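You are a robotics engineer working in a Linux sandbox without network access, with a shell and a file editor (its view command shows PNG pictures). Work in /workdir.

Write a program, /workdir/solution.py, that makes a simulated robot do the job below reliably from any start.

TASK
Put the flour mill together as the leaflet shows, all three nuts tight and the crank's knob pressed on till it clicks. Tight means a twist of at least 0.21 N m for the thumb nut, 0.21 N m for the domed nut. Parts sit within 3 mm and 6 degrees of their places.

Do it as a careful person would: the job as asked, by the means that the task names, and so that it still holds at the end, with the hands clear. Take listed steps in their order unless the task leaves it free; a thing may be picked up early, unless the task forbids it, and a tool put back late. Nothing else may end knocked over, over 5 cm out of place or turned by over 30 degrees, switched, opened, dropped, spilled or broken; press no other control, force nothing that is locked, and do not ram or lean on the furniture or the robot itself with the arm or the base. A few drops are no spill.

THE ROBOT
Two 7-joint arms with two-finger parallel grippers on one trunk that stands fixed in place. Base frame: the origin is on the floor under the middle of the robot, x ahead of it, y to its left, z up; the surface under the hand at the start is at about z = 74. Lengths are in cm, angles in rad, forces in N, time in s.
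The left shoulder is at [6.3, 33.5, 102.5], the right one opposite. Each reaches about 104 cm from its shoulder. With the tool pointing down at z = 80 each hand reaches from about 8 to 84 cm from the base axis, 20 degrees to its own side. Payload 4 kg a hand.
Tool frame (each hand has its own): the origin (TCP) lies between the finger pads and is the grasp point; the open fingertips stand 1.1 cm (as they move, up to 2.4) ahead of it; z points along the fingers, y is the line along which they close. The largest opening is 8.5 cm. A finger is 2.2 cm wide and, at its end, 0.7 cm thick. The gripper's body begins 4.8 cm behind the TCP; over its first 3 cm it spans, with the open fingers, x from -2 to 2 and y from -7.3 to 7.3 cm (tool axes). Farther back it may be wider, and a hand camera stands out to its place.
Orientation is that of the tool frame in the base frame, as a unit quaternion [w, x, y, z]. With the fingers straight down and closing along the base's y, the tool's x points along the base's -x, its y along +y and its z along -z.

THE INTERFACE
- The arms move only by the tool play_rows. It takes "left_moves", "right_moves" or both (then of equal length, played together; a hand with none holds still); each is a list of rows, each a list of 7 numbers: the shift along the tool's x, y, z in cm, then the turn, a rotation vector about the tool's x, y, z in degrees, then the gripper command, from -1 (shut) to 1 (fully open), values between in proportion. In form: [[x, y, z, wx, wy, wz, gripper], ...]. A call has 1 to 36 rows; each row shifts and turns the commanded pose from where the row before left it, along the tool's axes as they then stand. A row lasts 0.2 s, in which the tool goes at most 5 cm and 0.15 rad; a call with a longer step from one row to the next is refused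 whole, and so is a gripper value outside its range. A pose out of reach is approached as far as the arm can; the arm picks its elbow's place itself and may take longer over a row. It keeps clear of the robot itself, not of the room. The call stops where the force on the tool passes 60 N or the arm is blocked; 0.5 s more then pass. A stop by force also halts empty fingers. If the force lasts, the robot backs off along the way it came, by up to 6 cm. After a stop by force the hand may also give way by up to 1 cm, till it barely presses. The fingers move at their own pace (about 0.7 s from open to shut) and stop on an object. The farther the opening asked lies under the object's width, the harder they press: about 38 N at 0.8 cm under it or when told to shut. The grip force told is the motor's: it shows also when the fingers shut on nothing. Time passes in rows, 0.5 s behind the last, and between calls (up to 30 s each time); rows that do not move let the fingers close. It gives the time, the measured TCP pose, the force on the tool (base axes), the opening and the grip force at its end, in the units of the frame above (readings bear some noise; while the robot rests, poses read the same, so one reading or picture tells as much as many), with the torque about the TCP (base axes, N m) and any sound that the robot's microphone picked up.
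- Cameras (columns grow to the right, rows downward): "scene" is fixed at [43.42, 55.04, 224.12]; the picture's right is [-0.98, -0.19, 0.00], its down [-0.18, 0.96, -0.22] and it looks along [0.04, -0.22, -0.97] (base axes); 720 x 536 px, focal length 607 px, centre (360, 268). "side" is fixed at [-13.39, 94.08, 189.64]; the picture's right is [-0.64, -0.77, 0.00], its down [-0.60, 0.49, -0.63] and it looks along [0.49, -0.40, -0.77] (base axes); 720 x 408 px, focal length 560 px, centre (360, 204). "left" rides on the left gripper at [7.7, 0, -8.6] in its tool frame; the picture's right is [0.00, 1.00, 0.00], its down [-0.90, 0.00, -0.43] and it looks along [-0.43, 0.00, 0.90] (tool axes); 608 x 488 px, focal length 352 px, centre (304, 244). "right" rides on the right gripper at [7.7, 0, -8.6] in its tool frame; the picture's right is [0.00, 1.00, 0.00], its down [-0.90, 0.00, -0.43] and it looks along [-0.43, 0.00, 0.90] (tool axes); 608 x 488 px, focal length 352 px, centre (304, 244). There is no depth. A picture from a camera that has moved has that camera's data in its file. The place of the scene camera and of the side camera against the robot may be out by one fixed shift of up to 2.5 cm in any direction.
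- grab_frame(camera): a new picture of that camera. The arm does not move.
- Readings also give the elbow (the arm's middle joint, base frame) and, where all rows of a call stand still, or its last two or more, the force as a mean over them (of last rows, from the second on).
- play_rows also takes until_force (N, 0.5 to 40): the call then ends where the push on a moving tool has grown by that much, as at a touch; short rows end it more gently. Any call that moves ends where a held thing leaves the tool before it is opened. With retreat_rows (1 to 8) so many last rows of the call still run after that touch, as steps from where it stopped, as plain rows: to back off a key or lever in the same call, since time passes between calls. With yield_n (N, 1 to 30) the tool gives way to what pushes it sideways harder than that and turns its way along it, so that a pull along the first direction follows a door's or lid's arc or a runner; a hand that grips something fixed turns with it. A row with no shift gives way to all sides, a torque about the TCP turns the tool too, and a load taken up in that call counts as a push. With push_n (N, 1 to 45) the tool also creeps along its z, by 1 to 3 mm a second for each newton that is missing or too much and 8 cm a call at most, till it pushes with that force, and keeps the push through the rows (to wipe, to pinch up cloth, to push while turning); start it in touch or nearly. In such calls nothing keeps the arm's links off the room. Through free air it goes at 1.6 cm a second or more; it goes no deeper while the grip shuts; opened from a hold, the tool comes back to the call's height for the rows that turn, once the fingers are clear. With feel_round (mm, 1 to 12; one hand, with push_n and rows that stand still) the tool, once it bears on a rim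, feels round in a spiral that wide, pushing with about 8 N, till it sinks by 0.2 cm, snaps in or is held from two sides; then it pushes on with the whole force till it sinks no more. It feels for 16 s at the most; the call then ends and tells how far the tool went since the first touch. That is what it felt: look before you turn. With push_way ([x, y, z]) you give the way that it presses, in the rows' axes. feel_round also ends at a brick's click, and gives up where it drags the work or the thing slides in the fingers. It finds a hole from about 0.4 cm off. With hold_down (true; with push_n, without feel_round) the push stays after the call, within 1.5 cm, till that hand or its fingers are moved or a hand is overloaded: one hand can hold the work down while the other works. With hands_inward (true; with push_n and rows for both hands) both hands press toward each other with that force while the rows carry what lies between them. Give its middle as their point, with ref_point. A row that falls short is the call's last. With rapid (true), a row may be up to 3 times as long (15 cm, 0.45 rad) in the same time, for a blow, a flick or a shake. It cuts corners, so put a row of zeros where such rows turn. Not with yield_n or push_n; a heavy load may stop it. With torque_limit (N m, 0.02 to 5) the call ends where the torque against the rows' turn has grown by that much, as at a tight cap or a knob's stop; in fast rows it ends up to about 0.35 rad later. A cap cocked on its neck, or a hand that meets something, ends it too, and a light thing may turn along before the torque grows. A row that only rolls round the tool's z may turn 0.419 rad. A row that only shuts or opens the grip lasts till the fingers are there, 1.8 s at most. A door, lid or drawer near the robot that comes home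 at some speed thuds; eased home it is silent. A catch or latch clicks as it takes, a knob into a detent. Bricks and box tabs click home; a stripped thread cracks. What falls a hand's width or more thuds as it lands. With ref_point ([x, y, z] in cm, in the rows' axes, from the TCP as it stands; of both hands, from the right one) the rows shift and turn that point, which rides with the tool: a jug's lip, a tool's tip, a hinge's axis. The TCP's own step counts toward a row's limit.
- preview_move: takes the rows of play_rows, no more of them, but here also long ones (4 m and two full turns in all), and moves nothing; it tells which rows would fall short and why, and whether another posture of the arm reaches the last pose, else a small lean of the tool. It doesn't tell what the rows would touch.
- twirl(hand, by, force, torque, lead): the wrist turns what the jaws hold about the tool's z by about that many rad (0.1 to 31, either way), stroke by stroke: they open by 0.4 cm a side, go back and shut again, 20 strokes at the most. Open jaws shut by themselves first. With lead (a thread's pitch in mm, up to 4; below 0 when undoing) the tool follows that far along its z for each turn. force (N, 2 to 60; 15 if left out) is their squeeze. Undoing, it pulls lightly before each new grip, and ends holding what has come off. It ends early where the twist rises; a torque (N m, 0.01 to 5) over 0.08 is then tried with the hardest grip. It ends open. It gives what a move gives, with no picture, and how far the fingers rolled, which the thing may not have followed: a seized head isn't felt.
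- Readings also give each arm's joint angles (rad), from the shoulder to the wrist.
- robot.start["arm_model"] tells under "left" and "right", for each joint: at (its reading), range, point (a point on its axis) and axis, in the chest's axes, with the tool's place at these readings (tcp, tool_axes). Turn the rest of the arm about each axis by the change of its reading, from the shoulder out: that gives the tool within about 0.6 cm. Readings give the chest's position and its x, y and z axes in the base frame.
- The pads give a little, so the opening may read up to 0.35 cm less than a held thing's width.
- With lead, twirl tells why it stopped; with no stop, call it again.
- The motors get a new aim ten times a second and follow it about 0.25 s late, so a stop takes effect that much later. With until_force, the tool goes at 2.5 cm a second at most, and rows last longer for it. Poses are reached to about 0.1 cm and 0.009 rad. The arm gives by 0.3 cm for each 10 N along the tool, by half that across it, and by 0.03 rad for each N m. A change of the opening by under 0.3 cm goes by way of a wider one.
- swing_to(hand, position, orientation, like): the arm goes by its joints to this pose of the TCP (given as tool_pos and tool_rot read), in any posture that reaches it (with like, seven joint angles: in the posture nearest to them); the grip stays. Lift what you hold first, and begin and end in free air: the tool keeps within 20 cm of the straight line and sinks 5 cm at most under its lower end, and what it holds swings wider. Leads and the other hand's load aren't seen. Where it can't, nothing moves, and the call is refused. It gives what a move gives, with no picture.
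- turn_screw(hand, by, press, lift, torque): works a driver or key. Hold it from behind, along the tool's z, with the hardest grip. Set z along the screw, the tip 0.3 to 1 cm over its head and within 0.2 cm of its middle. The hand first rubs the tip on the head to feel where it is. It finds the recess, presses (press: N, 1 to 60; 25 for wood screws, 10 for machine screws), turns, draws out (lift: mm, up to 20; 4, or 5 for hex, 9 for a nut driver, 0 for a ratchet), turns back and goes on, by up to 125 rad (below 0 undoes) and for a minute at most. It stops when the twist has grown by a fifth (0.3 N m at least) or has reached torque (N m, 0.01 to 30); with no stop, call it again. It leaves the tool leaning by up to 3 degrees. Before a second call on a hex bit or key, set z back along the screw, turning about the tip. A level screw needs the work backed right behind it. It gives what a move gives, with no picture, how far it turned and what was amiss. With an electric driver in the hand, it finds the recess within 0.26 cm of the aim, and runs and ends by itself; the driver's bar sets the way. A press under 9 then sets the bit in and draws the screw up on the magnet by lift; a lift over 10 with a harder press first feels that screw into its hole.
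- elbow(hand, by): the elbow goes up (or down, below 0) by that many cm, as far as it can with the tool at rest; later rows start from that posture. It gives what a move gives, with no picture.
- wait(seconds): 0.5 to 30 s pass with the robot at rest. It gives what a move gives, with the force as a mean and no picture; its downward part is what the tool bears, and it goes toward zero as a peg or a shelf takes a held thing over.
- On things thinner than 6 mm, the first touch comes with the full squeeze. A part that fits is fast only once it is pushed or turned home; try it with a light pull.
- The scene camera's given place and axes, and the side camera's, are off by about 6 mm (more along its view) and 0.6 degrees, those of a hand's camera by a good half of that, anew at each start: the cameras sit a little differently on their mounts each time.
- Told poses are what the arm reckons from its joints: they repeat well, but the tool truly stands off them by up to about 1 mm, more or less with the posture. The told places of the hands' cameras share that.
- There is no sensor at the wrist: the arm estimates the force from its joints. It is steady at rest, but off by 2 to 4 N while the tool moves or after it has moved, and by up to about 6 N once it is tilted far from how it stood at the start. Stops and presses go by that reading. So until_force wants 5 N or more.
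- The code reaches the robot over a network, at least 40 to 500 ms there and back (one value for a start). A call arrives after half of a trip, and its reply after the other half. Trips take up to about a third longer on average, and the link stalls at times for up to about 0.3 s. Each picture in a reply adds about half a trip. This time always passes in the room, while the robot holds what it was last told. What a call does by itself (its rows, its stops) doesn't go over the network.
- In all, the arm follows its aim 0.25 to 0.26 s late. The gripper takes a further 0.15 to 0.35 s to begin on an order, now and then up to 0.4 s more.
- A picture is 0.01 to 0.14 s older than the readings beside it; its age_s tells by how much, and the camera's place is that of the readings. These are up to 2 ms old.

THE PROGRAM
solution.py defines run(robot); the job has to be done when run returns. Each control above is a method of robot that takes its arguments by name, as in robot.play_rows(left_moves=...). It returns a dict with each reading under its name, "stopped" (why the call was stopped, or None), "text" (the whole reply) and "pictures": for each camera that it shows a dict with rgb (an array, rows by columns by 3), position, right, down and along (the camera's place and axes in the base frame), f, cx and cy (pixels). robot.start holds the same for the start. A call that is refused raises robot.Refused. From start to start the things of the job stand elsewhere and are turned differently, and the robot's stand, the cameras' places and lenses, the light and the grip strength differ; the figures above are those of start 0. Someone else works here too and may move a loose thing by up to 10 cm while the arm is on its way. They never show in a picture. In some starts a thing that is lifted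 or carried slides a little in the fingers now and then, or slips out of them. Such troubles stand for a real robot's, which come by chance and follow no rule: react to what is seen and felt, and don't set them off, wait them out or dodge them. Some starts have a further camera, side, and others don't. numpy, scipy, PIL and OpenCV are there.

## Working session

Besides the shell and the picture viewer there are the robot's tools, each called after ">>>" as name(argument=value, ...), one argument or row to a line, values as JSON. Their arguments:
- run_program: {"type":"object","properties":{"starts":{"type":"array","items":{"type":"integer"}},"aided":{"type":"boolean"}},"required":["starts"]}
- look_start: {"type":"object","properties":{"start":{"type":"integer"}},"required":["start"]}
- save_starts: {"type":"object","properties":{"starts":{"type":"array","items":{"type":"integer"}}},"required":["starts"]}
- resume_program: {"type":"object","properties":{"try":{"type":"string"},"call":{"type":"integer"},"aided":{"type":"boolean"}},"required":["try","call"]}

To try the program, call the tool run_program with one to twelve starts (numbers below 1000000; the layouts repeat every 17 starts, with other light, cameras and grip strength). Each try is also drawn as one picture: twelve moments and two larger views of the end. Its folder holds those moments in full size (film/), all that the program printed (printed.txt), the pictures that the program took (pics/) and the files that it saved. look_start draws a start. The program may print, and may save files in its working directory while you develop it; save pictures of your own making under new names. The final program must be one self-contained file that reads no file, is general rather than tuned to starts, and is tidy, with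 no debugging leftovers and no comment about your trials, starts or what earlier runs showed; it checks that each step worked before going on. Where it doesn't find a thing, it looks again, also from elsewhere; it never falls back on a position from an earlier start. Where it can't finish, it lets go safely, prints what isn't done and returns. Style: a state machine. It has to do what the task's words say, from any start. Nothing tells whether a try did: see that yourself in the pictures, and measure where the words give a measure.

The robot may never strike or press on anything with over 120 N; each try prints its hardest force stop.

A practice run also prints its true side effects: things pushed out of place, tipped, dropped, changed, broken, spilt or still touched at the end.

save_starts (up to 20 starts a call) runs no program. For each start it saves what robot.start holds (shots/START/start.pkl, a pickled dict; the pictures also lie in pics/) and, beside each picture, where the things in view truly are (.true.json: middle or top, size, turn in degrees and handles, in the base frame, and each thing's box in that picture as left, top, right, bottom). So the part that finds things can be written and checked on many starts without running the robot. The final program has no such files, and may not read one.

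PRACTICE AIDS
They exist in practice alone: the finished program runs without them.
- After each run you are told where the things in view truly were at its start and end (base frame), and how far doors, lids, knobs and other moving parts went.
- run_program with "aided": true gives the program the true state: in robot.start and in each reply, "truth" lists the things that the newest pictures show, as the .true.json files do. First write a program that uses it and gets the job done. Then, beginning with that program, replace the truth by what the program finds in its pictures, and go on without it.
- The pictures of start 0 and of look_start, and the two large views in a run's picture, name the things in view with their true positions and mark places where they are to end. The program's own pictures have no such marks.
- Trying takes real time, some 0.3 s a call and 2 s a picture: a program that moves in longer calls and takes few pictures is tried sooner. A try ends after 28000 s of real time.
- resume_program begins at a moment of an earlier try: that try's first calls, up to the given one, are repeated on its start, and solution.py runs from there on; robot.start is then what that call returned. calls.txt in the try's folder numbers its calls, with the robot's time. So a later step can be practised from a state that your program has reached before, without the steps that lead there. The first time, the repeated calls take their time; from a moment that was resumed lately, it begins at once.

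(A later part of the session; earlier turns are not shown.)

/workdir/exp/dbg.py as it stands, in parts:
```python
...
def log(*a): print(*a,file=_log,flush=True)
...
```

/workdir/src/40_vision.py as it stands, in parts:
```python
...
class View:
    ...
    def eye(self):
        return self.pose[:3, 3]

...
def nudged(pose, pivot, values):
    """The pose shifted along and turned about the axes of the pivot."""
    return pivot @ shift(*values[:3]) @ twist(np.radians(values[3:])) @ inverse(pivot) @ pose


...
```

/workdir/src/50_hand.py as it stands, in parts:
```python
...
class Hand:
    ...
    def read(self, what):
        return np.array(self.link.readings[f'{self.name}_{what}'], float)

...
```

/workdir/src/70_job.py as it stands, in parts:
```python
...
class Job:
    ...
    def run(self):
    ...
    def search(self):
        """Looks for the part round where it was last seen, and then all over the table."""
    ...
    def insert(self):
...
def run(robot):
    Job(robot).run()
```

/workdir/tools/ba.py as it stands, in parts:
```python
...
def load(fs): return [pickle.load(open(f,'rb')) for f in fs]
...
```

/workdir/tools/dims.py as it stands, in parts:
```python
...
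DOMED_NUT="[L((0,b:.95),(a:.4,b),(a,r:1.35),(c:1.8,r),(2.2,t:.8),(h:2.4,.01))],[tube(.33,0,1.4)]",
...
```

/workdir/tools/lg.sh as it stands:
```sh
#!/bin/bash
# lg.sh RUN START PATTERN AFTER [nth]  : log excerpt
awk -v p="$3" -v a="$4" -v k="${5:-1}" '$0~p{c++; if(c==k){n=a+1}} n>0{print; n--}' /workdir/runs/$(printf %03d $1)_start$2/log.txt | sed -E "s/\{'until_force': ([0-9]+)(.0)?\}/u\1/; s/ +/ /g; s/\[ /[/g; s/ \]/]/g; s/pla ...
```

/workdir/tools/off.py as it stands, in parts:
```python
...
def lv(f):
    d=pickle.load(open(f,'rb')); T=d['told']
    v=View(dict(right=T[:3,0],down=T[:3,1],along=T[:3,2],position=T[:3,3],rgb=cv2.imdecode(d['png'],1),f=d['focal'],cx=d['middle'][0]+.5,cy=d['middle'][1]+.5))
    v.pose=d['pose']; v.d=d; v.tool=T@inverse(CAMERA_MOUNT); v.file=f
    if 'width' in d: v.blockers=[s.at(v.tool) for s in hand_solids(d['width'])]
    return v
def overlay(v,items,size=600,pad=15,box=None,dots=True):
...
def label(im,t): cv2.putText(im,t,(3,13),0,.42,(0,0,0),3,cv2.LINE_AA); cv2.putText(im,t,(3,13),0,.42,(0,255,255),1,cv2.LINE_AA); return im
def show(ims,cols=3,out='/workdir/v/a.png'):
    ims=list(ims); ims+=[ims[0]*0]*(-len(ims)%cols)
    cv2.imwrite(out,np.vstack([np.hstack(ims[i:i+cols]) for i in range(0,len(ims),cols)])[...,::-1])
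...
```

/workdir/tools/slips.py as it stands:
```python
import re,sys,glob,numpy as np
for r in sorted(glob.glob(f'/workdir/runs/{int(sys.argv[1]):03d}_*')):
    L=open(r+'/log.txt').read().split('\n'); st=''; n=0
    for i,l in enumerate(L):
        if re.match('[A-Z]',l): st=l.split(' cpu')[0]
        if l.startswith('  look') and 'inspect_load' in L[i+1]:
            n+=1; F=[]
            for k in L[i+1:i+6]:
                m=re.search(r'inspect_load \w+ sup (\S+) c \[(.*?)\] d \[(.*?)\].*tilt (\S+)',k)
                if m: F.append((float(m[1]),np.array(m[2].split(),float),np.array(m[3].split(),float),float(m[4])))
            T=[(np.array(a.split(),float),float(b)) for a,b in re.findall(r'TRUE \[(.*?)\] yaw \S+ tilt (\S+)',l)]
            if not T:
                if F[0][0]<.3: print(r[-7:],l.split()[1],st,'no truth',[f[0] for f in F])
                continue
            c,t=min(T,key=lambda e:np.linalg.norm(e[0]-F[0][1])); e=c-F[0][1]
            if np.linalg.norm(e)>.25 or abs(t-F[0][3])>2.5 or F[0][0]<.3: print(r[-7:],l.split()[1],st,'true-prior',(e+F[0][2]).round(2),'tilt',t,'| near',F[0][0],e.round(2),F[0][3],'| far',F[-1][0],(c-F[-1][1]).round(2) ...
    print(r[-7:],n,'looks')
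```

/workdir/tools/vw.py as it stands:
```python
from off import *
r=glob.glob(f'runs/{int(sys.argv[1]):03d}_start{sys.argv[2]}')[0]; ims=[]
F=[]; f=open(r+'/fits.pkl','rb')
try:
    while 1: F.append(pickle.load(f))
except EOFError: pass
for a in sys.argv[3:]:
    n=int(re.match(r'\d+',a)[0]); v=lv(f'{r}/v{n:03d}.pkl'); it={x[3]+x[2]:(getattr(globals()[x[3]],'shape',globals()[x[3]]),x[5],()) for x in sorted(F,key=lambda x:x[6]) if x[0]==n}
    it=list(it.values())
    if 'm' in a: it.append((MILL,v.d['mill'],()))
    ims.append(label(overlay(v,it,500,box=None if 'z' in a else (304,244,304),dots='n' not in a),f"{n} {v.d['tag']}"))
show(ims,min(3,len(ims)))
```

```bash
cd /workdir && cat > tools/sum.py <<'EOF'
import re,sys,glob,numpy as np
for r in sorted(glob.glob(f'/workdir/runs/{int(sys.argv[1]):03d}_*')):
    if sys.argv[2:] and r.split('start')[1] not in sys.argv[2:]: continue
    B=re.split(r'\n(?=[A-Z_]+ )',open(r+'/log.txt').read()); o=[]; mv=''
    for b in B:
        st,*name=b.split('\n')[0].split(' cpu')[0].split(' ',1); name=name[0][:5] if name else ''
        m=re.search(r'move (.)\w+ cost \S+ fam \(\d, \S+ (\S+),',b)
        if m: mv=m[1]+m[2]
        if st=='INSERT':
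            P=[x for x in re.findall(r'play_(\d+) (\{.*?\})? ?\[.*part \[(.*?)\]',b)]
            k=[i for i,x in enumerate(P) if not x[1] and any(y[1] for y in P[:i])]
            o.append(f"{name}:{mv}"+(f"[{len(k)}p@"+','.join(dict.fromkeys('%.1f'%(round(float(P[i-1][2].split()[2])*2)/2) for i in k))+']' if k else ''))
        if st=='SET_DOWN': o.append(f'({name})')
        for m in re.findall(r'!! (?:SETBACK )?(.*)',b): o.append('!!'+m[:60])
    print(r.split('_')[1],*o,'\n')
EOF
python tools/sum.py 11 | sed 's/set_down [a-z]* it does not sit in the fingers as it should/SIT/g'; tools/lg.sh 11 1 "^CARRY spindle" 4; tools/lg.sh 11 3 "^CARRY stone case" 8
```

```text
start1 drawe:l0 drawe:l0 beari:l15 spind:l0[30p@81.5,81.0] !!insert spindle it does not go on (spind) !!SIT (spind) !!SIT (spind) !!SIT (spind) !!SIT (spind) !!SIT 

start11 beari:l0 spind:l0 pilla:l0 pilla:l0 bridg:l0[1p@95.0] bush:l0 thumb:l0 (thumb) thumb:l0 crank:l0 (domed) domed:l0 knob:l15 

start14 beari:l0 spind:l0 pilla:l0[1p@95.0] pilla:l0[5p@95.0] bridg:l0[11p@95.0] bush:l0 thumb:l0 thumb:l0 crank:l0 domed:l0 knob:l0 !!release knob the left hand was held up !!search knob it is nowhere to be seen !!search knob it is nowhere to be seen !!search knob it is nowhere to be seen 

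start3 (feed ) drawe:l0 drawe:l0 beari:l15 spind:l0 lower:l-35 feed :r-35 upper:l-35[41p@88.0,85.5] !!insert upper millstone it does not go on (upper) upper:r55 !!carry stone case the left arm was held up stone:l-35[4p@85.5] !!pick hopper the fingers met something hoppe:l-35 pilla:l0[3p@95.0] pilla:l0 bridg:l0 bush:l0 thumb:l0 thumb:l0 (crank) crank:l15[10p@99.5,99.0] !!insert crank play_rows was refused: row 3 steps farther than (crank) !!SIT (crank) !!SIT (crank) crank:l0[10p@99.0] !!insert crank play_rows was refused: row 3 steps farther than (crank) !!SIT (crank) !!SIT 

start4 drawe:l0 drawe:l15 beari:l25 spind:l0 lower:l-35 feed :l-35 (upper) upper:l-35 stone:l-35[30p@87.0,86.5] !!insert stone case it does not go on (stone) stone:l-35 hoppe:l-35 pilla:l0 pilla:l-15 bridg:l0[30p@94.5,94.0] !!insert bridge bar it does not go on (bridg) bridg:l0 bush:l0 (thumb) thumb:l0 thumb:l0 (crank) crank:l0 !!steady domed nut the other hand missed the crank !!recover domed nut there is no room to set it down !!recover domed nut there is no room to set it down !!recover domed nut there is no room to set it down !!recover domed nut there is no room to set it down !!recover domed nut there is no room to set it down 

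start5 (thumb) beari:l35 spind:l15 pilla:l15[1p@95.0] pilla:l15 bridg:l0[3p@95.0] bush:l-15 thumb:l0 thumb:l0 crank:l0 (domed) domed:l0 knob:l15 !!release knob the left hand was held up !!search knob it is nowhere to be seen !!search knob it is nowhere to be seen !!search knob it is nowhere to be seen 

CARRY spindle cpu 47
 #169 320s l swing [7.95 -36.71 114.25] F [0 -1 -3] w 1.16 part [15.1 -42.86 101.82] 
 #170 322s l swing [-0.86 -51.91 140.91] F [0 2 -3] w 1.16 part [8.15 -63.93 136.71] 
 #171 324s l swing [10.92 -24.69 116.03] F [-1 1 -2] w 1.16 part [19.11 -29.33 103.59] 
 #172 326s l swing [-0.05 2.53 101.11] F [-1 -1 -3] w 1.16 part [-0.06 2.5 85.5] 
CARRY stone case cpu 76
 #446 782s l swing [-13.14 28.57 97.04] F [1 2 -1] w 5.77 part [-13.61 28.31 92.58] 
 #447 784s l swing [-8.45 24.09 99.17] F [2 -3 1] w 0.0 part [-8.96 24.06 94.7] stopped (left hand): the held thing left the tool; the commanded pose is now the measured 
!! SETBACK carry stone case the left arm was held up
RECOVER stone case cpu 76
 #448 786s l p1 [-8.64 24.47 99.11] F [0 1 4] w 1.01 
SEARCH stone case cpu 76
 #449 792s l swing [-20.16 26.67 94.12] F [-1 1 2] w 1.01 
 #450 794s l p1 [-20.18 26.67 94.12] F [0 0 2] w 8.5 
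```

```bash
cd /workdir && (tools/lg.sh 11 4 "^CHECK upper" 4; tools/lg.sh 11 4 "^CARRY stone case" 34 | grep -v "swing\|track" | sed -n '1,8p;19,30p';  tools/lg.sh 11 4 "^CARRY stone case" 36 2| grep -v "swing\|track" | sed -n '1,8p;19,26p'; tools/lg.sh 11 4 "^CARRY bridge" 26 | grep -v "swing\|track" ) | cut -c1-140
```

```text
CHECK upper millstone cpu 65
 look v50 call 298 TRUE [-0.27 0.06 86.] yaw -44.0 tilt 0 z [85.2, 86.8]
 fit track BODY sup 0.72 c [-1.11 0.01 85.99] d [-0.01 0.01 0.] rot [0 0 -0.1] yaw -0.1 tilt 0.0
 fit track BODY sup 0.73 c [-1.11 0.01 85.99] d [-0.01 0.01 0.] rot [0 0 -0.1] yaw -0.1 tilt 0.0
 fit check UPPER_STONE sup 0.69 c [-0.23 0.15 85.95] d [-0.21 0.01 -0.] rot [0 0 -0.] yaw -125.0 tilt 0.0
CARRY stone case cpu 66
 look v53 call 313 TRUE [2.54 0.05 105.2] yaw -96.0 tilt 0 z [102.4, 108.0]
 fit load CASE sup 0.55 c [2.52 -0.01 105.21] d [0 0 0.] rot [0 0 -0.] yaw -5.1 tilt 0.3
 fit load CASE sup 0.55 c [2.52 -0.01 105.21] d [0 0 0.] rot [0 0 -0.] yaw -5.1 tilt 0.3
 fit load CASE sup 0.80 c [2.54 -0.02 105.18] d [0.04 -0.04 -0.03] rot [-0.1 -0.1 0.] yaw -5.1 tilt 1.7
 fit sight SPINDLE sup 0.56 c [0.01 0.01 90.4] d [-0.01 0.01 -0.] rot [-0.1 -0.1 -0.1] yaw -1.8 tilt 0.6
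INSERT stone case cpu 67
 #314 556s l p3 [-0.39 0.33 106.94] F [0 0 -3] w 5.83 part [-0.13 0 102.52] 
 #325 574s l p6 u7 [-0.35 0.35 94.34] F [0 -2 1] w 5.83 part [-0.1 -0.02 89.92] 
 #326 576s l p6 u7 [-0.36 0.35 93.15] F [0 -1 0] w 5.83 part [-0.11 0.02 88.73] 
 #327 578s l p6 u7 [-0.34 0.3 92.01] F [1 1 1] w 5.83 part [-0.09 -0.03 87.59] 
 #328 580s l p6 u7 [-0.29 0.29 91.27] F [1 -2 2] w 5.83 part [-0.02 -0.06 86.85] TOUCH 
 #329 581s l p6 u7 [-0.29 0.29 91.26] F [2 -1 3] w 5.83 part [-0.02 -0.06 86.84] TOUCH 
 #330 582s l p7 u7 [-0.28 0.31 91.25] F [2 0 2] w 5.83 part [-0.03 -0.03 86.83] TOUCH 
 #331 584s l p4 [-0.32 0.4 91.47] F [2 0 -2] w 5.83 part [-0.07 0.06 87.05] 
 #332 586s l p5 u7 [-0.31 0.37 91.25] F [1 -1 2] w 5.83 part [-0.07 0.02 86.83] TOUCH 
 #333 587s l p4 [-0.37 0.4 91.51] F [3 -3 -2] w 5.83 part [-0.12 0.06 87.09] 
 #334 588s l p5 u7 [-0.35 0.34 91.22] F [4 -2 1] w 5.83 part [-0.12 0 86.8] TOUCH 
 #335 590s l p4 [-0.26 0.41 91.51] F [1 -1 -2] w 5.83 part [0.01 0.05 87.09] 
 #336 591s l p5 u7 [-0.23 0.39 91.26] F [0 -1 0] w 5.83 part [0.04 0.03 86.84] TOUCH 
CARRY stone case cpu 69
 #412 708s l p6 [17.24 11.46 119.51] F [1 1 -3] w 5.83 part [20.14 11.63 116.06] 
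 look v57 call 415 TRUE [2.43 -0.04 105.3] yaw -36.0 tilt 0 z [102.5, 108.0]
 fit load CASE sup 0.52 c [2.46 0.02 105.25] d [0.02 0.01 -0.] rot [0 0 -0.] yaw 54.9 tilt 0.2
 fit load CASE sup 0.52 c [2.46 0.02 105.25] d [0.02 0.01 -0.] rot [0 0 -0.] yaw 54.9 tilt 0.2
 fit load CASE sup 0.67 c [2.48 0.02 105.26] d [-0.04 0 -0.] rot [0 0 -0.] yaw 54.9 tilt 1.6
 fit sight SPINDLE sup 0.52 c [0.02 0.05 90.4] d [0.01 -0.01 0.] rot [0.1 0.1 0.] yaw -1.7 tilt 0.5
INSERT stone case cpu 70
 #426 731s l p7 u7 [-0.61 0 95.43] F [2 -2 0] w 5.83 part [-0.12 0.1 90.94] 
 #427 733s l p6 u7 [-0.58 -0.08 94.28] F [-1 0 -1] w 5.83 part [-0.09 0.02 89.79] 
 #428 734s l p6 u7 [-0.54 0.02 93.08] F [2 -1 2] w 5.83 part [-0.05 0.11 88.59] 
 #429 736s l p7 u7 [-0.57 -0.05 91.87] F [1 -2 0] w 5.83 part [-0.08 0.05 87.38] 
 #430 738s l p7 u7 [-0.59 -0.04 90.7] F [1 -1 0] w 5.83 part [-0.11 0.05 86.21] 
 #431 740s l p6 u7 [-0.55 -0.03 89.55] F [2 -1 0] w 5.83 part [-0.05 0.07 85.06] 
 #432 742s l p6 u7 [-0.54 -0.02 88.31] F [0 -1 0] w 5.83 part [-0.04 0.08 83.82] 
 #433 744s l p7 u7 [-0.56 -0.02 87.18] F [3 -2 -1] w 5.83 part [-0.06 0.08 82.69] 
CARRY bridge bar cpu 80
 look v73 call 546 TRUE [4.54 -0.12 103.] yaw -90.0 tilt 0 z [102.4, 103.5]
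 fit load BRIDGE sup 0.77 c [4.47 0.02 102.9] d [0 0 0.] rot [0 0 -0.] yaw 90.3 tilt 0.3
 fit load BRIDGE sup 0.77 c [4.47 0.02 102.9] d [0 0 0.] rot [0 0 -0.] yaw 90.3 tilt 0.3
 fit load BRIDGE sup 0.83 c [4.47 -0.01 102.96] d [0 -0.03 0.07] rot [0 -0.1 -0.1] yaw 90.3 tilt 0.4
 fit sight SPINDLE sup 0.61 c [0.02 0.04 90.4] d [-0.01 0.01 -0.] rot [0 -0.1 -0.2] yaw -1.8 tilt 0.4
INSERT bridge bar cpu 81
 #547 926s l p4 [-0.05 3.33 105.11] F [2 1 -2] w 2.21 part [-0.04 0.01 102.52] 
 #548 927s l p2 [-0.05 3.36 103.59] F [1 -1 -1] w 2.21 part [-0.04 0.04 100.99] 
 #549 928s l p2 [-0.08 3.35 103.07] F [3 0 2] w 2.21 part [-0.07 0.03 100.47] 
 #550 930s l p7 u7 [-0.06 3.38 101.84] F [2 0 2] w 2.21 part [-0.05 0.06 99.24] 
 #551 932s l p7 u7 [-0.03 3.39 100.71] F [1 0 0] w 2.21 part [-0.02 0.07 98.11] 
 #552 933s l p6 u7 [-0.02 3.36 99.56] F [1 1 2] w 2.21 part [-0.01 0.04 96.96] 
 #553 935s l p6 u7 [-0.04 3.29 98.4] F [0 0 0] w 2.21 part [-0.03 -0.03 95.8] 
 #554 937s l p6 u7 [-0.07 3.32 97.41] F [0 0 3] w 2.21 part [-0.05 -0.03 94.86] 
 #555 938s l p4 u7 [-0.03 3.35 96.86] F [2 0 5] w 2.21 part [-0.01 -0.01 94.31] 
 #556 939s l p1 u7 [-0.04 3.35 96.87] F [2 0 6] w 2.21 part [-0.02 -0.01 94.32] 
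 #557 940s l p1 u7 [-0.04 3.35 96.86] F [2 0 6] w 2.21 part [-0.02 -0.01 94.31] 
 #558 941s l p4 [-0.04 3.35 97.18] F [2 -1 -1] w 2.21 part [-0.03 0.03 94.58] 
 #559 943s l p5 u7 [-0.03 3.35 96.86] F [0 -1 2] w 2.21 part [-0.02 0 94.3] TOUCH 
 #560 944s l p4 [-0.05 3.37 97.15] F [3 -2 -2] w 2.21 part [-0.03 0.05 94.55] 
 #561 946s l p5 u7 [-0.07 3.39 96.85] F [1 -2 2] w 2.21 part [-0.06 0.04 94.29] TOUCH 
 #562 947s l p4 [-0.01 3.37 97.09] F [0 0 0] w 2.21 part [0.01 0.05 94.5] 
```

```bash
cd /workdir && (tools/lg.sh 11 4 "^CARRY thumb" 32 2 | grep -v "swing\|track\|TEXT" | sed 's/{.by[^}]*}//'; tools/lg.sh 11 4 "^CARRY crank" 32 | grep -v "swing\|track";  tools/lg.sh 11 3 "^CARRY crank" 22 | grep -v "swing\|track" ) | cut -c1-150
```

```text
CARRY thumb nut cpu 93
 look v97 call 740 TRUE [2.53 -7.78 100.] yaw 115.0 tilt 0 z [99.3, 100.7] TRUE [0.18 7.72 95.8] yaw -90.0 tilt 0 z [95.0, 96.5]
 fit load THUMB_NUT sup 0.69 c [2.49 -7.73 99.97] d [0.01 0 -0.] rot [0 0 0.] yaw 4.9 tilt 0.1
 fit load THUMB_NUT sup 0.69 c [2.49 -7.73 99.97] d [0.01 0 -0.] rot [0 0 0.] yaw 4.9 tilt 0.1
 fit load THUMB_NUT sup 0.70 c [2.53 -7.71 99.91] d [0.05 0.02 -0.06] rot [0 0.1 -0.] yaw 4.9 tilt 0.2
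 fit sight ROD_TIP sup 0.24 c [0.03 -9.23 94.28] d [0.02 -0.13 -0.] rot [0 0 0.] yaw 0.0 tilt 0.0
INSERT thumb nut cpu 94
 #741 1409s l p3 [-0.04 -9.1 101.91] F [3 0 2] w 2.81 part [-0.02 -9.1 99.3] 
 #742 1410s l p2 [-0.04 -9.08 100.35] F [2 -2 1] w 2.81 part [-0.02 -9.08 97.74] 
 #743 1411s l p2 [-0.03 -9.09 99.9] F [0 -2 1] w 2.81 part [-0.01 -9.09 97.29] 
 #744 1412s l p4 u7 [0 -9.1 99.35] F [1 -3 4] w 2.81 part [0.03 -9.11 96.74] 
 #745 1414s l p3 u7 [-0.01 -9.09 99.35] F [1 -3 2] w 2.81 part [0.03 -9.1 96.74] TOUCH 
TIGHTEN thumb nut
 look v98 call 746 TRUE [0.03 -9.17 97.5] yaw 115.0 tilt 0 z [96.7, 98.2] TRUE [0.25 7.11 95.8] yaw -90.0 tilt 0 z [95.0, 96.5]
 #747 1431s l twirl  [-0.22 -8.16 99.25] F [0 -1 0] w 0.0 part [-0.25 -8.15 96.63] the grip shut on 
 look v99 call 748 TRUE [-11.64 -10.58 76.5] yaw 3.0 tilt 90 z [74.7, 78.3] TRUE [0.25 7.11 95.8] yaw -90.0 tilt 0 z [95.0, 96.5]
RELEASE thumb nut cpu 94
 #749 1433s l p1 [-0.24 -8.17 99.22] F [0 -1 1] w 1.0 part [-0.28 -8.15 96.61] 
 #750 1434s l p5 [-0.18 -8.17 105.25] F [0 0 1] w 1.0 
CHECK thumb nut cpu 94
 look v100 call 751 TRUE [-11.64 -10.58 76.5] yaw 3.0 tilt 90 z [74.7, 78.3] TRUE [0.25 7.11 95.8] yaw -90.0 tilt 0 z [95.0, 96.5]
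 fit check THUMB_NUT sup 0.10 c [-0.14 -8.28 95.71] d [0.13 -0.11 -0.] rot [0 0 -0.] yaw -174.6 tilt 0.0
CHOOSE thumb nut cpu 95
APPROACH crank cpu 95
CARRY crank cpu 105
 look v106 call 797 TRUE [-3.1 -2.23 104.3] yaw -92.0 tilt 0 z [102.5, 106.2]
 fit load CRANK sup 0.62 c [-3.22 -2.08 104.23] d [0 0.01 0.] rot [0 0 0.] yaw -91.7 tilt 0.3
 fit load CRANK sup 0.62 c [-3.22 -2.08 104.23] d [0 0.01 0.] rot [0 0 0.] yaw -91.7 tilt 0.3
 fit load CRANK sup 0.63 c [-3.22 -2.11 104.3] d [0 -0.02 0.08] rot [0 -0.2 0.] yaw -91.7 tilt 0.1
 fit sight SPINDLE sup 0.29 c [0.11 -0.58 90.39] d [-0.03 -0.09 0.] rot [0 -0.1 -0.2] yaw -2.0 tilt 3.3
INSERT crank cpu 106
 #798 1518s l p5 [-0.1 -7.75 105.06] F [2 0 1] w 1.68 part [0.05 -3.28 102.5] 
 #799 1519s l p2 [0 -7.13 105.06] F [1 0 0] w 1.68 part [0.14 -2.67 102.5] 
 #800 1520s l p2 [0 -7.13 103.54] F [2 1 -2] w 1.68 part [0.14 -2.67 100.98] 
 #801 1521s l p2 [0.01 -7.15 103.02] F [2 0 1] w 1.68 part [0.15 -2.69 100.46] 
 #802 1523s l p7 u7 [0.05 -7.09 101.83] F [1 0 1] w 1.68 part [0.19 -2.62 99.27] 
 #803 1525s l p6 u7 [0.04 -7.13 100.56] F [2 0 0] w 1.68 part [0.18 -2.67 98.] 
 #804 1526s l p4 u7 [0.03 -7.12 99.88] F [0 -1 1] w 1.68 part [0.17 -2.65 97.34] 
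 #805 1528s l p4 u7 [0.08 -7.18 99.71] F [0 -2 -1] w 1.68 part [0.24 -2.71 97.16] TOUCH 
RELEASE crank cpu 106
 #806 1529s l p1 [0.04 -7.1 99.77] F [1 -2 1] w 2.56 part [0.18 -2.66 97.19] 
 #807 1530s l p5 [0.05 -7.07 105.81] F [1 -3 1] w 2.56 
CHECK crank cpu 106
 look v107 call 808 TRUE [-15.19 -17.29 77.] yaw 40.0 tilt 0 z [75.2, 78.8]
 fit check CRANK sup 0.21 c [-0.02 -7.88 99.17] d [-0.09 -0.05 -0.] rot [0 0 0.1] yaw -91.9 tilt 0.0
CHOOSE crank cpu 106
APPROACH domed nut cpu 106
 #811 1538s l p1 [-7.61 -33.03 83.79] F [2 -1 2] w 5.16 
 look v108 call 812
CARRY crank cpu 109
 look v113 call 790 TRUE [4.3 -0.04 104.2] yaw -90.0 tilt 0 z [102.4, 106.0]
 fit load CRANK sup 0.64 c [4.11 0.1 104.18] d [-0.06 0.08 -0.] rot [0 0 -0.4] yaw -90.2 tilt 0.1
 fit load CRANK sup 0.64 c [4.11 0.1 104.18] d [-0.06 0.08 -0.] rot [0 0 -0.4] yaw -90.2 tilt 0.1
 fit load CRANK sup 0.45 c [4.14 0.17 103.4] d [-0.03 -0.02 0.11] rot [0 -1.4 -0.5] yaw -90.3 tilt 5.7
 fit sight SPINDLE sup 0.38 c [-0.2 0.24 90.39] d [0.07 0.02 -0.] rot [0.1 0.2 -0.1] yaw 90.2 tilt 1.9
INSERT crank cpu 110
 #791 1710s l p5 [0.22 -2.78 105.33] F [1 1 -2] w 1.68 part [0.02 0.83 102.52] 
 #792 1711s l p2 [-0.29 -2.85 105.32] F [2 1 1] w 1.68 part [-0.45 0.77 102.52] 
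 #793 1712s l p2 [-0.36 -2.87 103.73] F [3 0 2] w 1.68 part [-0.52 0.75 100.92] 
 #794 1713s l p2 [-0.34 -2.87 103.3] F [1 1 0] w 1.68 part [-0.51 0.75 100.5] 
 #795 1715s l p7 u7 [-0.26 -2.89 102.63] F [1 2 -1] w 1.65 part [-0.43 0.73 99.83] TOUCH 
 #796 1717s l p6 u7 [-0.25 -2.9 102.22] F [0 1 1] w 1.65 part [-0.41 0.73 99.43] TOUCH 
 #797 1718s l p6 u7 [-0.28 -2.86 102.18] F [-1 1 1] w 1.65 part [-0.46 0.76 99.38] TOUCH 
 #798 1720s l p6 u7 [-0.29 -2.87 102.15] F [0 1 0] w 1.65 part [-0.48 0.75 99.35] TOUCH 
 #799 1721s l p4 [-0.29 -2.89 102.41] F [0 1 -1] w 1.65 part [-0.49 0.7 99.57] 
 #800 1723s l p5 u7 [-0.29 -2.91 102.15] F [0 2 1] w 1.65 part [-0.5 0.7 99.33] TOUCH 
 #801 1724s l p4 [-0.22 -2.86 102.43] F [-1 2 0] w 1.65 part [-0.65 0.73 99.62] 
 #802 1726s l p5 u7 [-0.16 -2.87 102.1] F [0 1 2] w 1.65 part [-0.58 0.73 99.3] TOUCH 
```

```bash
cd /workdir; ls -la src | tail -11; grep -n "^CARRY thumb\|^CARRY crank\|^CHECK thumb\|^CHECK bush" runs/011_start4/log.txt; tools/lg.sh 11 4 "^CARRY thumb" 22 2 | sed 's/{.by[^}]*}//' | cut -c1-170; grep -n "sight SPINDLE" runs/011_start4/log.txt runs/011_start3/log.txt | sed -E 's/ +/ /g' | cut -c1-150
```

```text
drwxr-xr-x 10 agent agent  4096 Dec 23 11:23 ..
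-rw-r--r--  1 agent agent   482 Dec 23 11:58 00_head.py
-rw-r--r--  1 agent agent  5164 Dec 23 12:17 10_geometry.py
-rw-r--r--  1 agent agent  4739 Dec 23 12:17 20_chain.py
-rw-r--r--  1 agent agent  5471 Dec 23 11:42 30_shapes.py
-rw-r--r--  1 agent agent 11584 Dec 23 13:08 35_kit.py
-rw-r--r--  1 agent agent  9518 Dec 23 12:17 40_vision.py
-rw-r--r--  1 agent agent 11996 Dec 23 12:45 45_finder.py
-rw-r--r--  1 agent agent 14316 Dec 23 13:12 50_hand.py
-rw-r--r--  1 agent agent  6505 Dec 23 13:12 60_planner.py
-rw-r--r--  1 agent agent 26988 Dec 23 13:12 70_job.py
1037:CHECK bush cpu 86
1091:CARRY thumb nut cpu 90
1131:CHECK thumb nut cpu 91
1155:CARRY thumb nut cpu 93
1179:CHECK thumb nut cpu 94
1249:CARRY crank cpu 105
CARRY thumb nut cpu 93
 #738 1404s l swing [-19.65 -11.6 97.03] F [1 -2 1] w 2.81 part [-19.63 -11.6 94.41] 
 #739 1407s l swing [2.5 -7.76 101.86] F [0 0 0] w 2.81 part [2.51 -7.76 99.24] 
 look v97 call 740 TRUE [2.53 -7.78 100.] yaw 115.0 tilt 0 z [99.3, 100.7] TRUE [0.18 7.72 95.8] yaw -90.0 tilt 0 z [95.0, 96.5]
 fit load THUMB_NUT sup 0.69 c [2.49 -7.73 99.97] d [0.01 0 -0.] rot [0 0 0.] yaw 4.9 tilt 0.1
 fit load THUMB_NUT sup 0.69 c [2.49 -7.73 99.97] d [0.01 0 -0.] rot [0 0 0.] yaw 4.9 tilt 0.1
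 fit load THUMB_NUT sup 0.70 c [2.53 -7.71 99.91] d [0.05 0.02 -0.06] rot [0 0.1 -0.] yaw 4.9 tilt 0.2
 fit track BODY sup 0.25 c [-1.11 -0.04 85.99] d [-0.02 -0.04 -0.] rot [0 0 -0.] yaw 0.1 tilt 0.0
 fit track BODY sup 0.62 c [-1.16 1.13 85.99] d [-0.08 0.39 0.] rot [0 0 -0.] yaw 0.1 tilt 0.0
 fit sight ROD_TIP sup 0.24 c [0.03 -9.23 94.28] d [0.02 -0.13 -0.] rot [0 0 0.] yaw 0.0 tilt 0.0
INSERT thumb nut cpu 94
 #741 1409s l p3 [-0.04 -9.1 101.91] F [3 0 2] w 2.81 part [-0.02 -9.1 99.3] 
 #742 1410s l p2 [-0.04 -9.08 100.35] F [2 -2 1] w 2.81 part [-0.02 -9.08 97.74] 
 #743 1411s l p2 [-0.03 -9.09 99.9] F [0 -2 1] w 2.81 part [-0.01 -9.09 97.29] 
 #744 1412s l p4 u7 [0 -9.1 99.35] F [1 -3 4] w 2.81 part [0.03 -9.11 96.74] 
 #745 1414s l p3 u7 [-0.01 -9.09 99.35] F [1 -3 2] w 2.81 part [0.03 -9.1 96.74] TOUCH 
TIGHTEN thumb nut
 look v98 call 746 TRUE [0.03 -9.17 97.5] yaw 115.0 tilt 0 z [96.7, 98.2] TRUE [0.25 7.11 95.8] yaw -90.0 tilt 0 z [95.0, 96.5]
 #747 1431s l twirl  [-0.22 -8.16 99.25] F [0 -1 0] w 0.0 part [-0.25 -8.15 96.63] the grip shut on 
 TEXT ['heard: thud', 'fingers rolled: 0.0', 'strokes: 0', 'stopped: the grip shut on nothing'] [0.28 0.12 0.01]
 look v99 call 748 TRUE [-11.64 -10.58 76.5] yaw 3.0 tilt 90 z [74.7, 78.3] TRUE [0.25 7.11 95.8] yaw -90.0 tilt 0 z [95.0, 96.5]
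RELEASE thumb nut cpu 94
 #749 1433s l p1 [-0.24 -8.17 99.22] F [0 -1 1] w 1.0 part [-0.28 -8.15 96.61] 
runs/011_start4/log.txt:315: fit sight SPINDLE sup 0.55 c [ 0.09 0.03 90.4 ] d [-0.01 0. 0. ] rot [-0. -0.1 0.6] yaw -1.4 tilt 0.1
runs/011_start4/log.txt:374: fit sight SPINDLE sup 0.59 c [ 0.05 0.05 90.4 ] d [-0. -0.01 0. ] rot [ 0.1 -0. -0.3] yaw -1.6 tilt 0.4
runs/011_start4/log.txt:460: fit sight SPINDLE sup 0.62 c [ 0.01 0.04 90.4 ] d [ 0.01 -0.01 0. ] rot [ 0.1 0.1 -0.1] yaw -1.8 tilt 0.5
runs/011_start4/log.txt:517: fit sight SPINDLE sup 0.56 c [ 0.01 0.01 90.4 ] d [-0.01 0.01 -0. ] rot [-0.1 -0.1 -0.1] yaw -1.8 tilt 0.6
runs/011_start4/log.txt:641: fit sight SPINDLE sup 0.52 c [ 0.02 0.05 90.4 ] d [ 0.01 -0.01 0. ] rot [0.1 0.1 0. ] yaw -1.7 tilt 0.5
runs/011_start4/log.txt:699: fit sight SPINDLE sup 0.55 c [-0. 0.03 90.4 ] d [0.02 0.03 0. ] rot [-0.2 0.1 0.1] yaw -1.6 tilt 0.6
runs/011_start4/log.txt:860: fit sight SPINDLE sup 0.61 c [ 0.02 0.04 90.4 ] d [-0.01 0.01 -0. ] rot [-0. -0.1 -0.2] yaw -1.8 tilt 0.4
runs/011_start4/log.txt:974: fit sight SPINDLE sup 0.55 c [ 0.01 0.04 90.4 ] d [-0.02 -0. -0. ] rot [ 0. -0.1 -0. ] yaw -1.7 tilt 0.5
runs/011_start4/log.txt:1022: fit sight SPINDLE sup 0.57 c [ 0.01 0.02 90.4 ] d [ 0.01 -0.01 0. ] rot [ 0.1 0.1 -0. ] yaw -1.7 tilt 0.5
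runs/011_start4/log.txt:1258: fit sight SPINDLE sup 0.29 c [ 0.11 -0.58 90.39] d [-0.03 -0.09 0. ] rot [-0. -0.1 -0.2] yaw -2.0 tilt 3.3
runs/011_start3/log.txt:345: fit sight SPINDLE sup 0.60 c [-0.01 -0.04 90.4 ] d [-0.01 -0.02 -0. ] rot [-0. -0.1 0.1] yaw 90.6 tilt 0.3
runs/011_start3/log.txt:405: fit sight SPINDLE sup 0.59 c [-0.01 -0.06 90.4 ] d [ 0.01 -0.02 -0. ] rot [ 0. -0.1 0.3] yaw 90.9 tilt 0.4
runs/011_start3/log.txt:464: fit sight SPINDLE sup 0.59 c [ 0.03 -0.02 90.4 ] d [-0. -0. -0.] rot [-0. -0. -0.2] yaw 90.8 tilt 0.3
runs/011_start3/log.txt:617: fit sight SPINDLE sup 0.59 c [ 0.03 0.05 90.4 ] d [-0.01 -0.02 0. ] rot [-0.1 -0.1 0.2] yaw 91.0 tilt 0.3
runs/011_start3/log.txt:721: fit sight SPINDLE sup 0.47 c [ 0.05 0.1 90.4 ] d [ 0.02 0.01 -0. ] rot [0.1 0. 0.1] yaw 91.0 tilt 0.6
runs/011_start3/log.txt:835: fit sight SPINDLE sup 0.54 c [ 0.03 0.06 90.4 ] d [-0.01 0. 0. ] rot [-0.1 0. 0. ] yaw 90.7 tilt 0.3
runs/011_start3/log.txt:1006: fit sight SPINDLE sup 0.54 c [-0. 0.08 90.4 ] d [ 0.01 0.02 -0. ] rot [ 0. 0.1 -0.1] yaw 90.3 tilt 0.4
runs/011_start3/log.txt:1056: fit sight SPINDLE sup 0.65 c [-0. 0.07 90.4 ] d [ 0. -0.01 0. ] rot [ 0. -0.1 -0. ] yaw 90.4 tilt 0.3
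runs/011_start3/log.txt:1263: fit sight SPINDLE sup 0.38 c [-0.2 0.24 90.39] d [ 0.07 0.02 -0. ] rot [ 0.1 0.2 -0.1] yaw 90.2 tilt 1.9
runs/011_start3/log.txt:1352: fit sight SPINDLE sup 0.33 c [-0.16 0.32 90.39] d [ 0.04 0.05 -0. ] rot [ 0. 0.4 -0.1] yaw 90.2 tilt 2.2
```

```bash
cd /workdir && python - <<'EOF'
import pickle,glob,numpy as np
for s in (4,3):
    print(s,[(f[-8:-4],'%.0e'%np.abs((lambda R:R.T@R-np.eye(3))(pickle.load(open(f,'rb'))['mill'][:3,:3])).max()) for f in sorted(glob.glob(f'runs/011_start{s}/s*.pkl'))][::3])
EOF
for n in 167 172; do grep -A8 "^# $n " runs/011_start1/full.txt | grep "left_joint"; done
tools/lg.sh 11 3 "^APPROACH hopper" 16 | grep -v swing | cut -c1-140 | head -9; grep -E "sight.* CRANK|check CRANK|sight SPINDLE" runs/011_start5/log.txt | sed -E 's/ +/ /g; s/ c .*yaw/ yaw/' | tr '\n' ';'; echo; for s in 11 14 5; do tools/lg.sh 11 $s "^APPROACH domed" 24 | grep "fit\|move" | cut -c1-130 | sed -n '2,3p;4p;6p'; done
python - <<'EOF'
import subprocess,cv2,numpy as np
I=[]
for s,a in ((11,'69z 70z 70zn'),(14,'66z 67z 67zn')):
    subprocess.run(f'python tools/vw.py 11 {s} {a}',shell=True); I.append(cv2.imread('v/a.png'))
cv2.imwrite('v/a.png',cv2.resize(np.vstack(I),None,fx=.75,fy=.75,interpolation=cv2.INTER_AREA))
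EOF
```

```text
4 [('0057', '2e-16'), ('0151', '1e-13'), ('0247', '1e-10'), ('0399', '3e-09'), ('0503', '2e-06'), ('0651', '5e-04'), ('0727', '4e-02'), ('0808', '2e-01')]
3 [('0058', '2e-20'), ('0145', '4e-15'), ('0229', '7e-12'), ('0432', '3e-09'), ('0532', '3e-08'), ('0638', '2e-05'), ('0726', '1e-02'), ('0833', '2e-01')]
left_joint angles: [0.358, 0.579, 0.033, 1.312, -0.017, 1.246, -0.6]
left_joint angles: [-0.037, 0.415, 0.01, 1.443, -0.005, 1.278, -0.225]
APPROACH hopper cpu 80
 #514 896s l p1 [0.08 0.08 106.54] F [0 2 -2] w 2.59 
 look v65 call 517 TRUE [-13.72 17.75 78.7] yaw -90.0 tilt 0 z [75.2, 82.2]
 fit measure HOPPER sup 0.41 c [-13.85 17.86 78.7] d [-0.09 0.07 0.] rot [0 0 0.] yaw 0.0 tilt 0.0
 fit measure HOPPER sup 0.86 c [-14.05 18.06 78.71] d [0.01 -0.03 0.01] rot [0 0 -0.] yaw -0.0 tilt 0.0
 move left cost 1.3 fam (0, 0, -35, 1.15) w 0.35 spin 270 open 2.6 -> None
PICK hopper cpu 81
 #518 901s l p2 [-9.7 17.35 88.26] F [1 1 1] w 2.59 
 #519 904s l p10 u8 [-9.62 17.31 83.8] F [-2 0 2] w 2.55 TOUCH 
 fit sight SPINDLE sup 0.66 yaw 89.9 tilt 0.1; fit sight SPINDLE sup 0.57 yaw 90.1 tilt 0.2; fit sight SPINDLE sup 0.57 yaw 89.7 tilt 0.1; fit check CRANK sup 0.51 yaw -90.4 tilt 0.0; fit sight_crank CRANK sup 0.34 yaw -91.1 tilt 0.0; fit sight_crank CRANK sup 0.34 yaw -91.2 tilt 0.0; fit sight SPINDLE sup 0.61 yaw 89.7 tilt 0.0; fit sight CRANK sup 0.52 yaw -91.3 tilt 0.0;
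 fit measure DOMED_NUT sup 0.50 c [7.29 -29.78 76.21] d [-0.01 -0.05 -0.01] rot [0.4 0.3 -0.1] yaw -1.1 tilt 8.7
 move left cost 6.9 fam (0, 0, -15, 1.15) w 2.9 spin 180 open 5.1 -> (array([-15. , 0 , 75.2]), 0, 0)
 fit load DOMED_NUT sup 0.27 c [7.28 -29.77 82.19] d [0 0.03 0.] rot [0 0 -0.] yaw -1.1 tilt 8.7
 fit load DOMED_NUT sup 0.53 c [6.85 -29.83 82.88] d [-0.05 -0.01 0.04] rot [0 0.1 0.] yaw -1.2 tilt 2.8
 fit measure DOMED_NUT sup 0.47 c [-12.52 -12.84 76.4] d [-0.06 0.04 0.] rot [0 0 0.] yaw -0.0 tilt 0.0
 move left cost 0.3 fam (0, 0, 0, 1.15) w 2.9 spin 225 open 5.1 -> None
 fit load DOMED_NUT sup 0.18 c [-12.52 -12.87 82.42] d [0 -0.02 -0.] rot [0 0 -0.] yaw -0.1 tilt 0.1
 fit load DOMED_NUT sup 0.43 c [-12.44 -12.76 82.69] d [0.01 0.02 -0.03] rot [-0.6 0.6 -0.] yaw -0.1 tilt 7.5
 fit measure DOMED_NUT sup 0.48 c [10.27 -25.96 75.2] d [0 0.08 -0.] rot [0 0 0.] yaw -0.0 tilt 0.0
 move left cost 6.7 fam (0, 0, 25, 1.15) w 2.9 spin 345 open 5.1 -> (array([-15.03, -0.04, 75.2]), 0, 0)
 fit load DOMED_NUT sup 0.26 c [10.33 -25.98 81.2] d [0.01 0 -0.] rot [0 0 0.] yaw -0.0 tilt 0.1
 fit load DOMED_NUT sup 0.53 c [10.57 -26.03 81.63] d [-0.02 0.02 -0.07] rot [0.3 1.3 0.] yaw -0.0 tilt 4.7
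```

View /workdir/v/a.png

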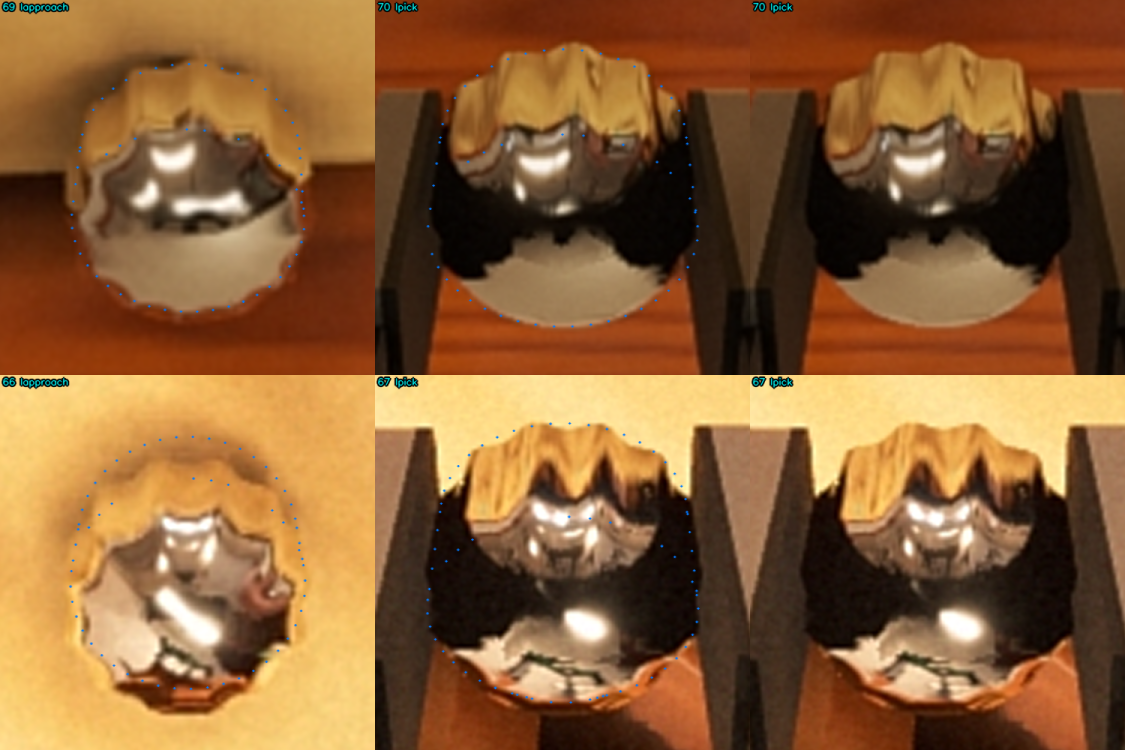

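```bash
cd /workdir
cat tools/dims.py | cut -c1-220 | head -50; cat > /tmp/d.py <<'EOF'
import sys; sys.path.insert(0,'tools')
from off import *
ims=[]
for f in sorted(glob.glob('runs/010_start1[26]/v*.pkl')):
    d=pickle.load(open(f,'rb'))
    if 'domed' in d['tag']:
        v=lv(f); p=f.replace('/v0','/p0').replace('/v1','/p1')
        if 'hover' in d['tag']: continue
        pose=pickle.load(open(p,'rb')) if 'side' in d['tag'] else v.tool@d['held']
        ims.append(label(overlay(v,[(DOMED_NUT.shape,pose,())],330,pad=25,dots=False),f[-16:]+d['tag']))
show(ims,4)
EOF
python /tmp/d.py
```

```text
from joint import *
def fits_of(r):
    F=[]; f=open(r+'/fits.pkl','rb')
    try:
        while 1: F.append(pickle.load(f))
    except EOFError: return F
def L(*p): return Lathe(*p)
def M(src):
    vals={}
    def rep(m): vals[m[1]]=float(m[2]); return m[1]
    src=re.sub(r'([a-z]\w*):(-?[\d.]+)',rep,src); code=compile(src,'m','eval')
    return (lambda d:eval(code,{**globals(),**d})),vals
MODELS=dict(
BEARING="[L((0,.85),(.13,b:.98),(1.6,b),(1.6,r:1.55),(c:2.28,r),(2.4,t:1.43))],[L((0,i:.61),(e:2.25,i),(2.4,j:.75))]",
LOWER_STONE="[tube(r:2.4,0,h:1.8)],[square(a:.62,0,h)]",
WORM="[tube(r:1.13,0,3)],[square(a:.62,0,3)]",
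UPPER_STONE="[tube(r:2.39,0,h:1.55)],[tube(i:1.48,0,h)]",
CASE="[tube(r:2.93,0,h:5.45)],[tube(i:2.49,0,h)]",
HOPPER="[L((0,2.3),(.15,s:2.45),(a:.5,s),(a,f:2.93),(b:1.0,f),(b,n:2.45),(c:5.2,r:4.5),(h:7,t:4.55))],[L((0,i:1.68),(e:1,j:1.68),(d:5.3,k:4.1),(h,m:4.25))]",
PILLAR="[L((0,t:.85),(.15,r:1),(11.65,r),(11.8,t))],[L((0,j:.55),(.12,i:.43),(11.68,i),(11.8,j))]",
BRIDGE="[Block(-7.5,7.5,-w:1.11,w,0,h:.95),tube(r:2,0,h)]+[tube(e:1.4,0,h,x) for x in (7.5,-7.5)],[tube(i:1,0,h)]+[tube(j:.43,0,h,x) for x in (7.5,-7.5)]",
BUSH="[L((0,.85),(.13,b:.98),(a:.92,b),(a,r:1.42),(1.5,w:1.3),(2.5,w),(c:2.95,u:1.4),(h:3.1,t:1.3))],[tube(i:.6,0,h)]",
THUMB_NUT="[L((0,b:.9),(a:.35,b),(a,r:1.33),(h:1.4,r))],[tube(i:.38,0,h)]",
CRANK="[Block(0,l:9.5,-w:.8,w,0,h:1.17),tube(r:1.29,0,h),tube(e:1.09,0,h,l),tube(p:.32,h,t:3.56,l)],[square(a:.44,0,h)]",
DOMED_NUT="[L((0,b:.95),(a:.4,b),(a,r:1.35),(c:1.8,r),(2.2,t:.8),(h:2.4,.01))],[tube(.33,0,1.4)]",
KNOB="[L((0,b:1.08),(a:.9,n:1.05),(c:2.2,r:1.44),(d:3.2,s:1.44),(e:4,t:1),(h:4.25,.01))],[]",
SPINDLE="[L((0,.45),(.15,f:.58),(2.2,f),(2.2,c:1.11),(2.6,c)),square(q:.575,2.6,g:7.02),tube(r:.58,g,s:16.64),square(a:.41,s,t:17.68),tube(p:.33,t,h:19.2)],[]")
def gather(name,runs):
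    O=[]
    for r in runs:
        seen=set(); held=None
        F=fits_of(r)
        for n,state,who,sh,p0,p,s in F:
            if sh!=name or (n,who) in seen: continue
            seen.add((n,who))
            if who in('measure','check') and s>.3: O.append((f'{r}/v{n:03d}.pkl',p,'rest'))
            if who=='inspect_load':
                v=lv(f'{r}/v{n:03d}.pkl')
                if state=='pick': held=inverse(v.tool)@p0
                O.append((v.file,v.tool@held,'hand'))
                for k in (1,2,3):
                    try: w=lv(f'{r}/v{n+k:03d}.pkl')
                    except FileNotFoundError: break
                    if 'own ' in w.d['tag']: O.append((w.file,w.tool@held,'hand'))
                    elif 'side ' in w.d['tag']: O.append((w.file,pickle.load(open(f'{r}/p{n+k:03d}.pkl','rb'))@inverse(w.d['held'])@held,'side'))
                    else: break
    return O
if __name__=='__main__':
    runs=sorted(sum((glob.glob(f'runs/{int(a):03d}_*') for a in sys.argv[1].split(',')),[])); ims=[]
    for name in sys.argv[3:]:
```

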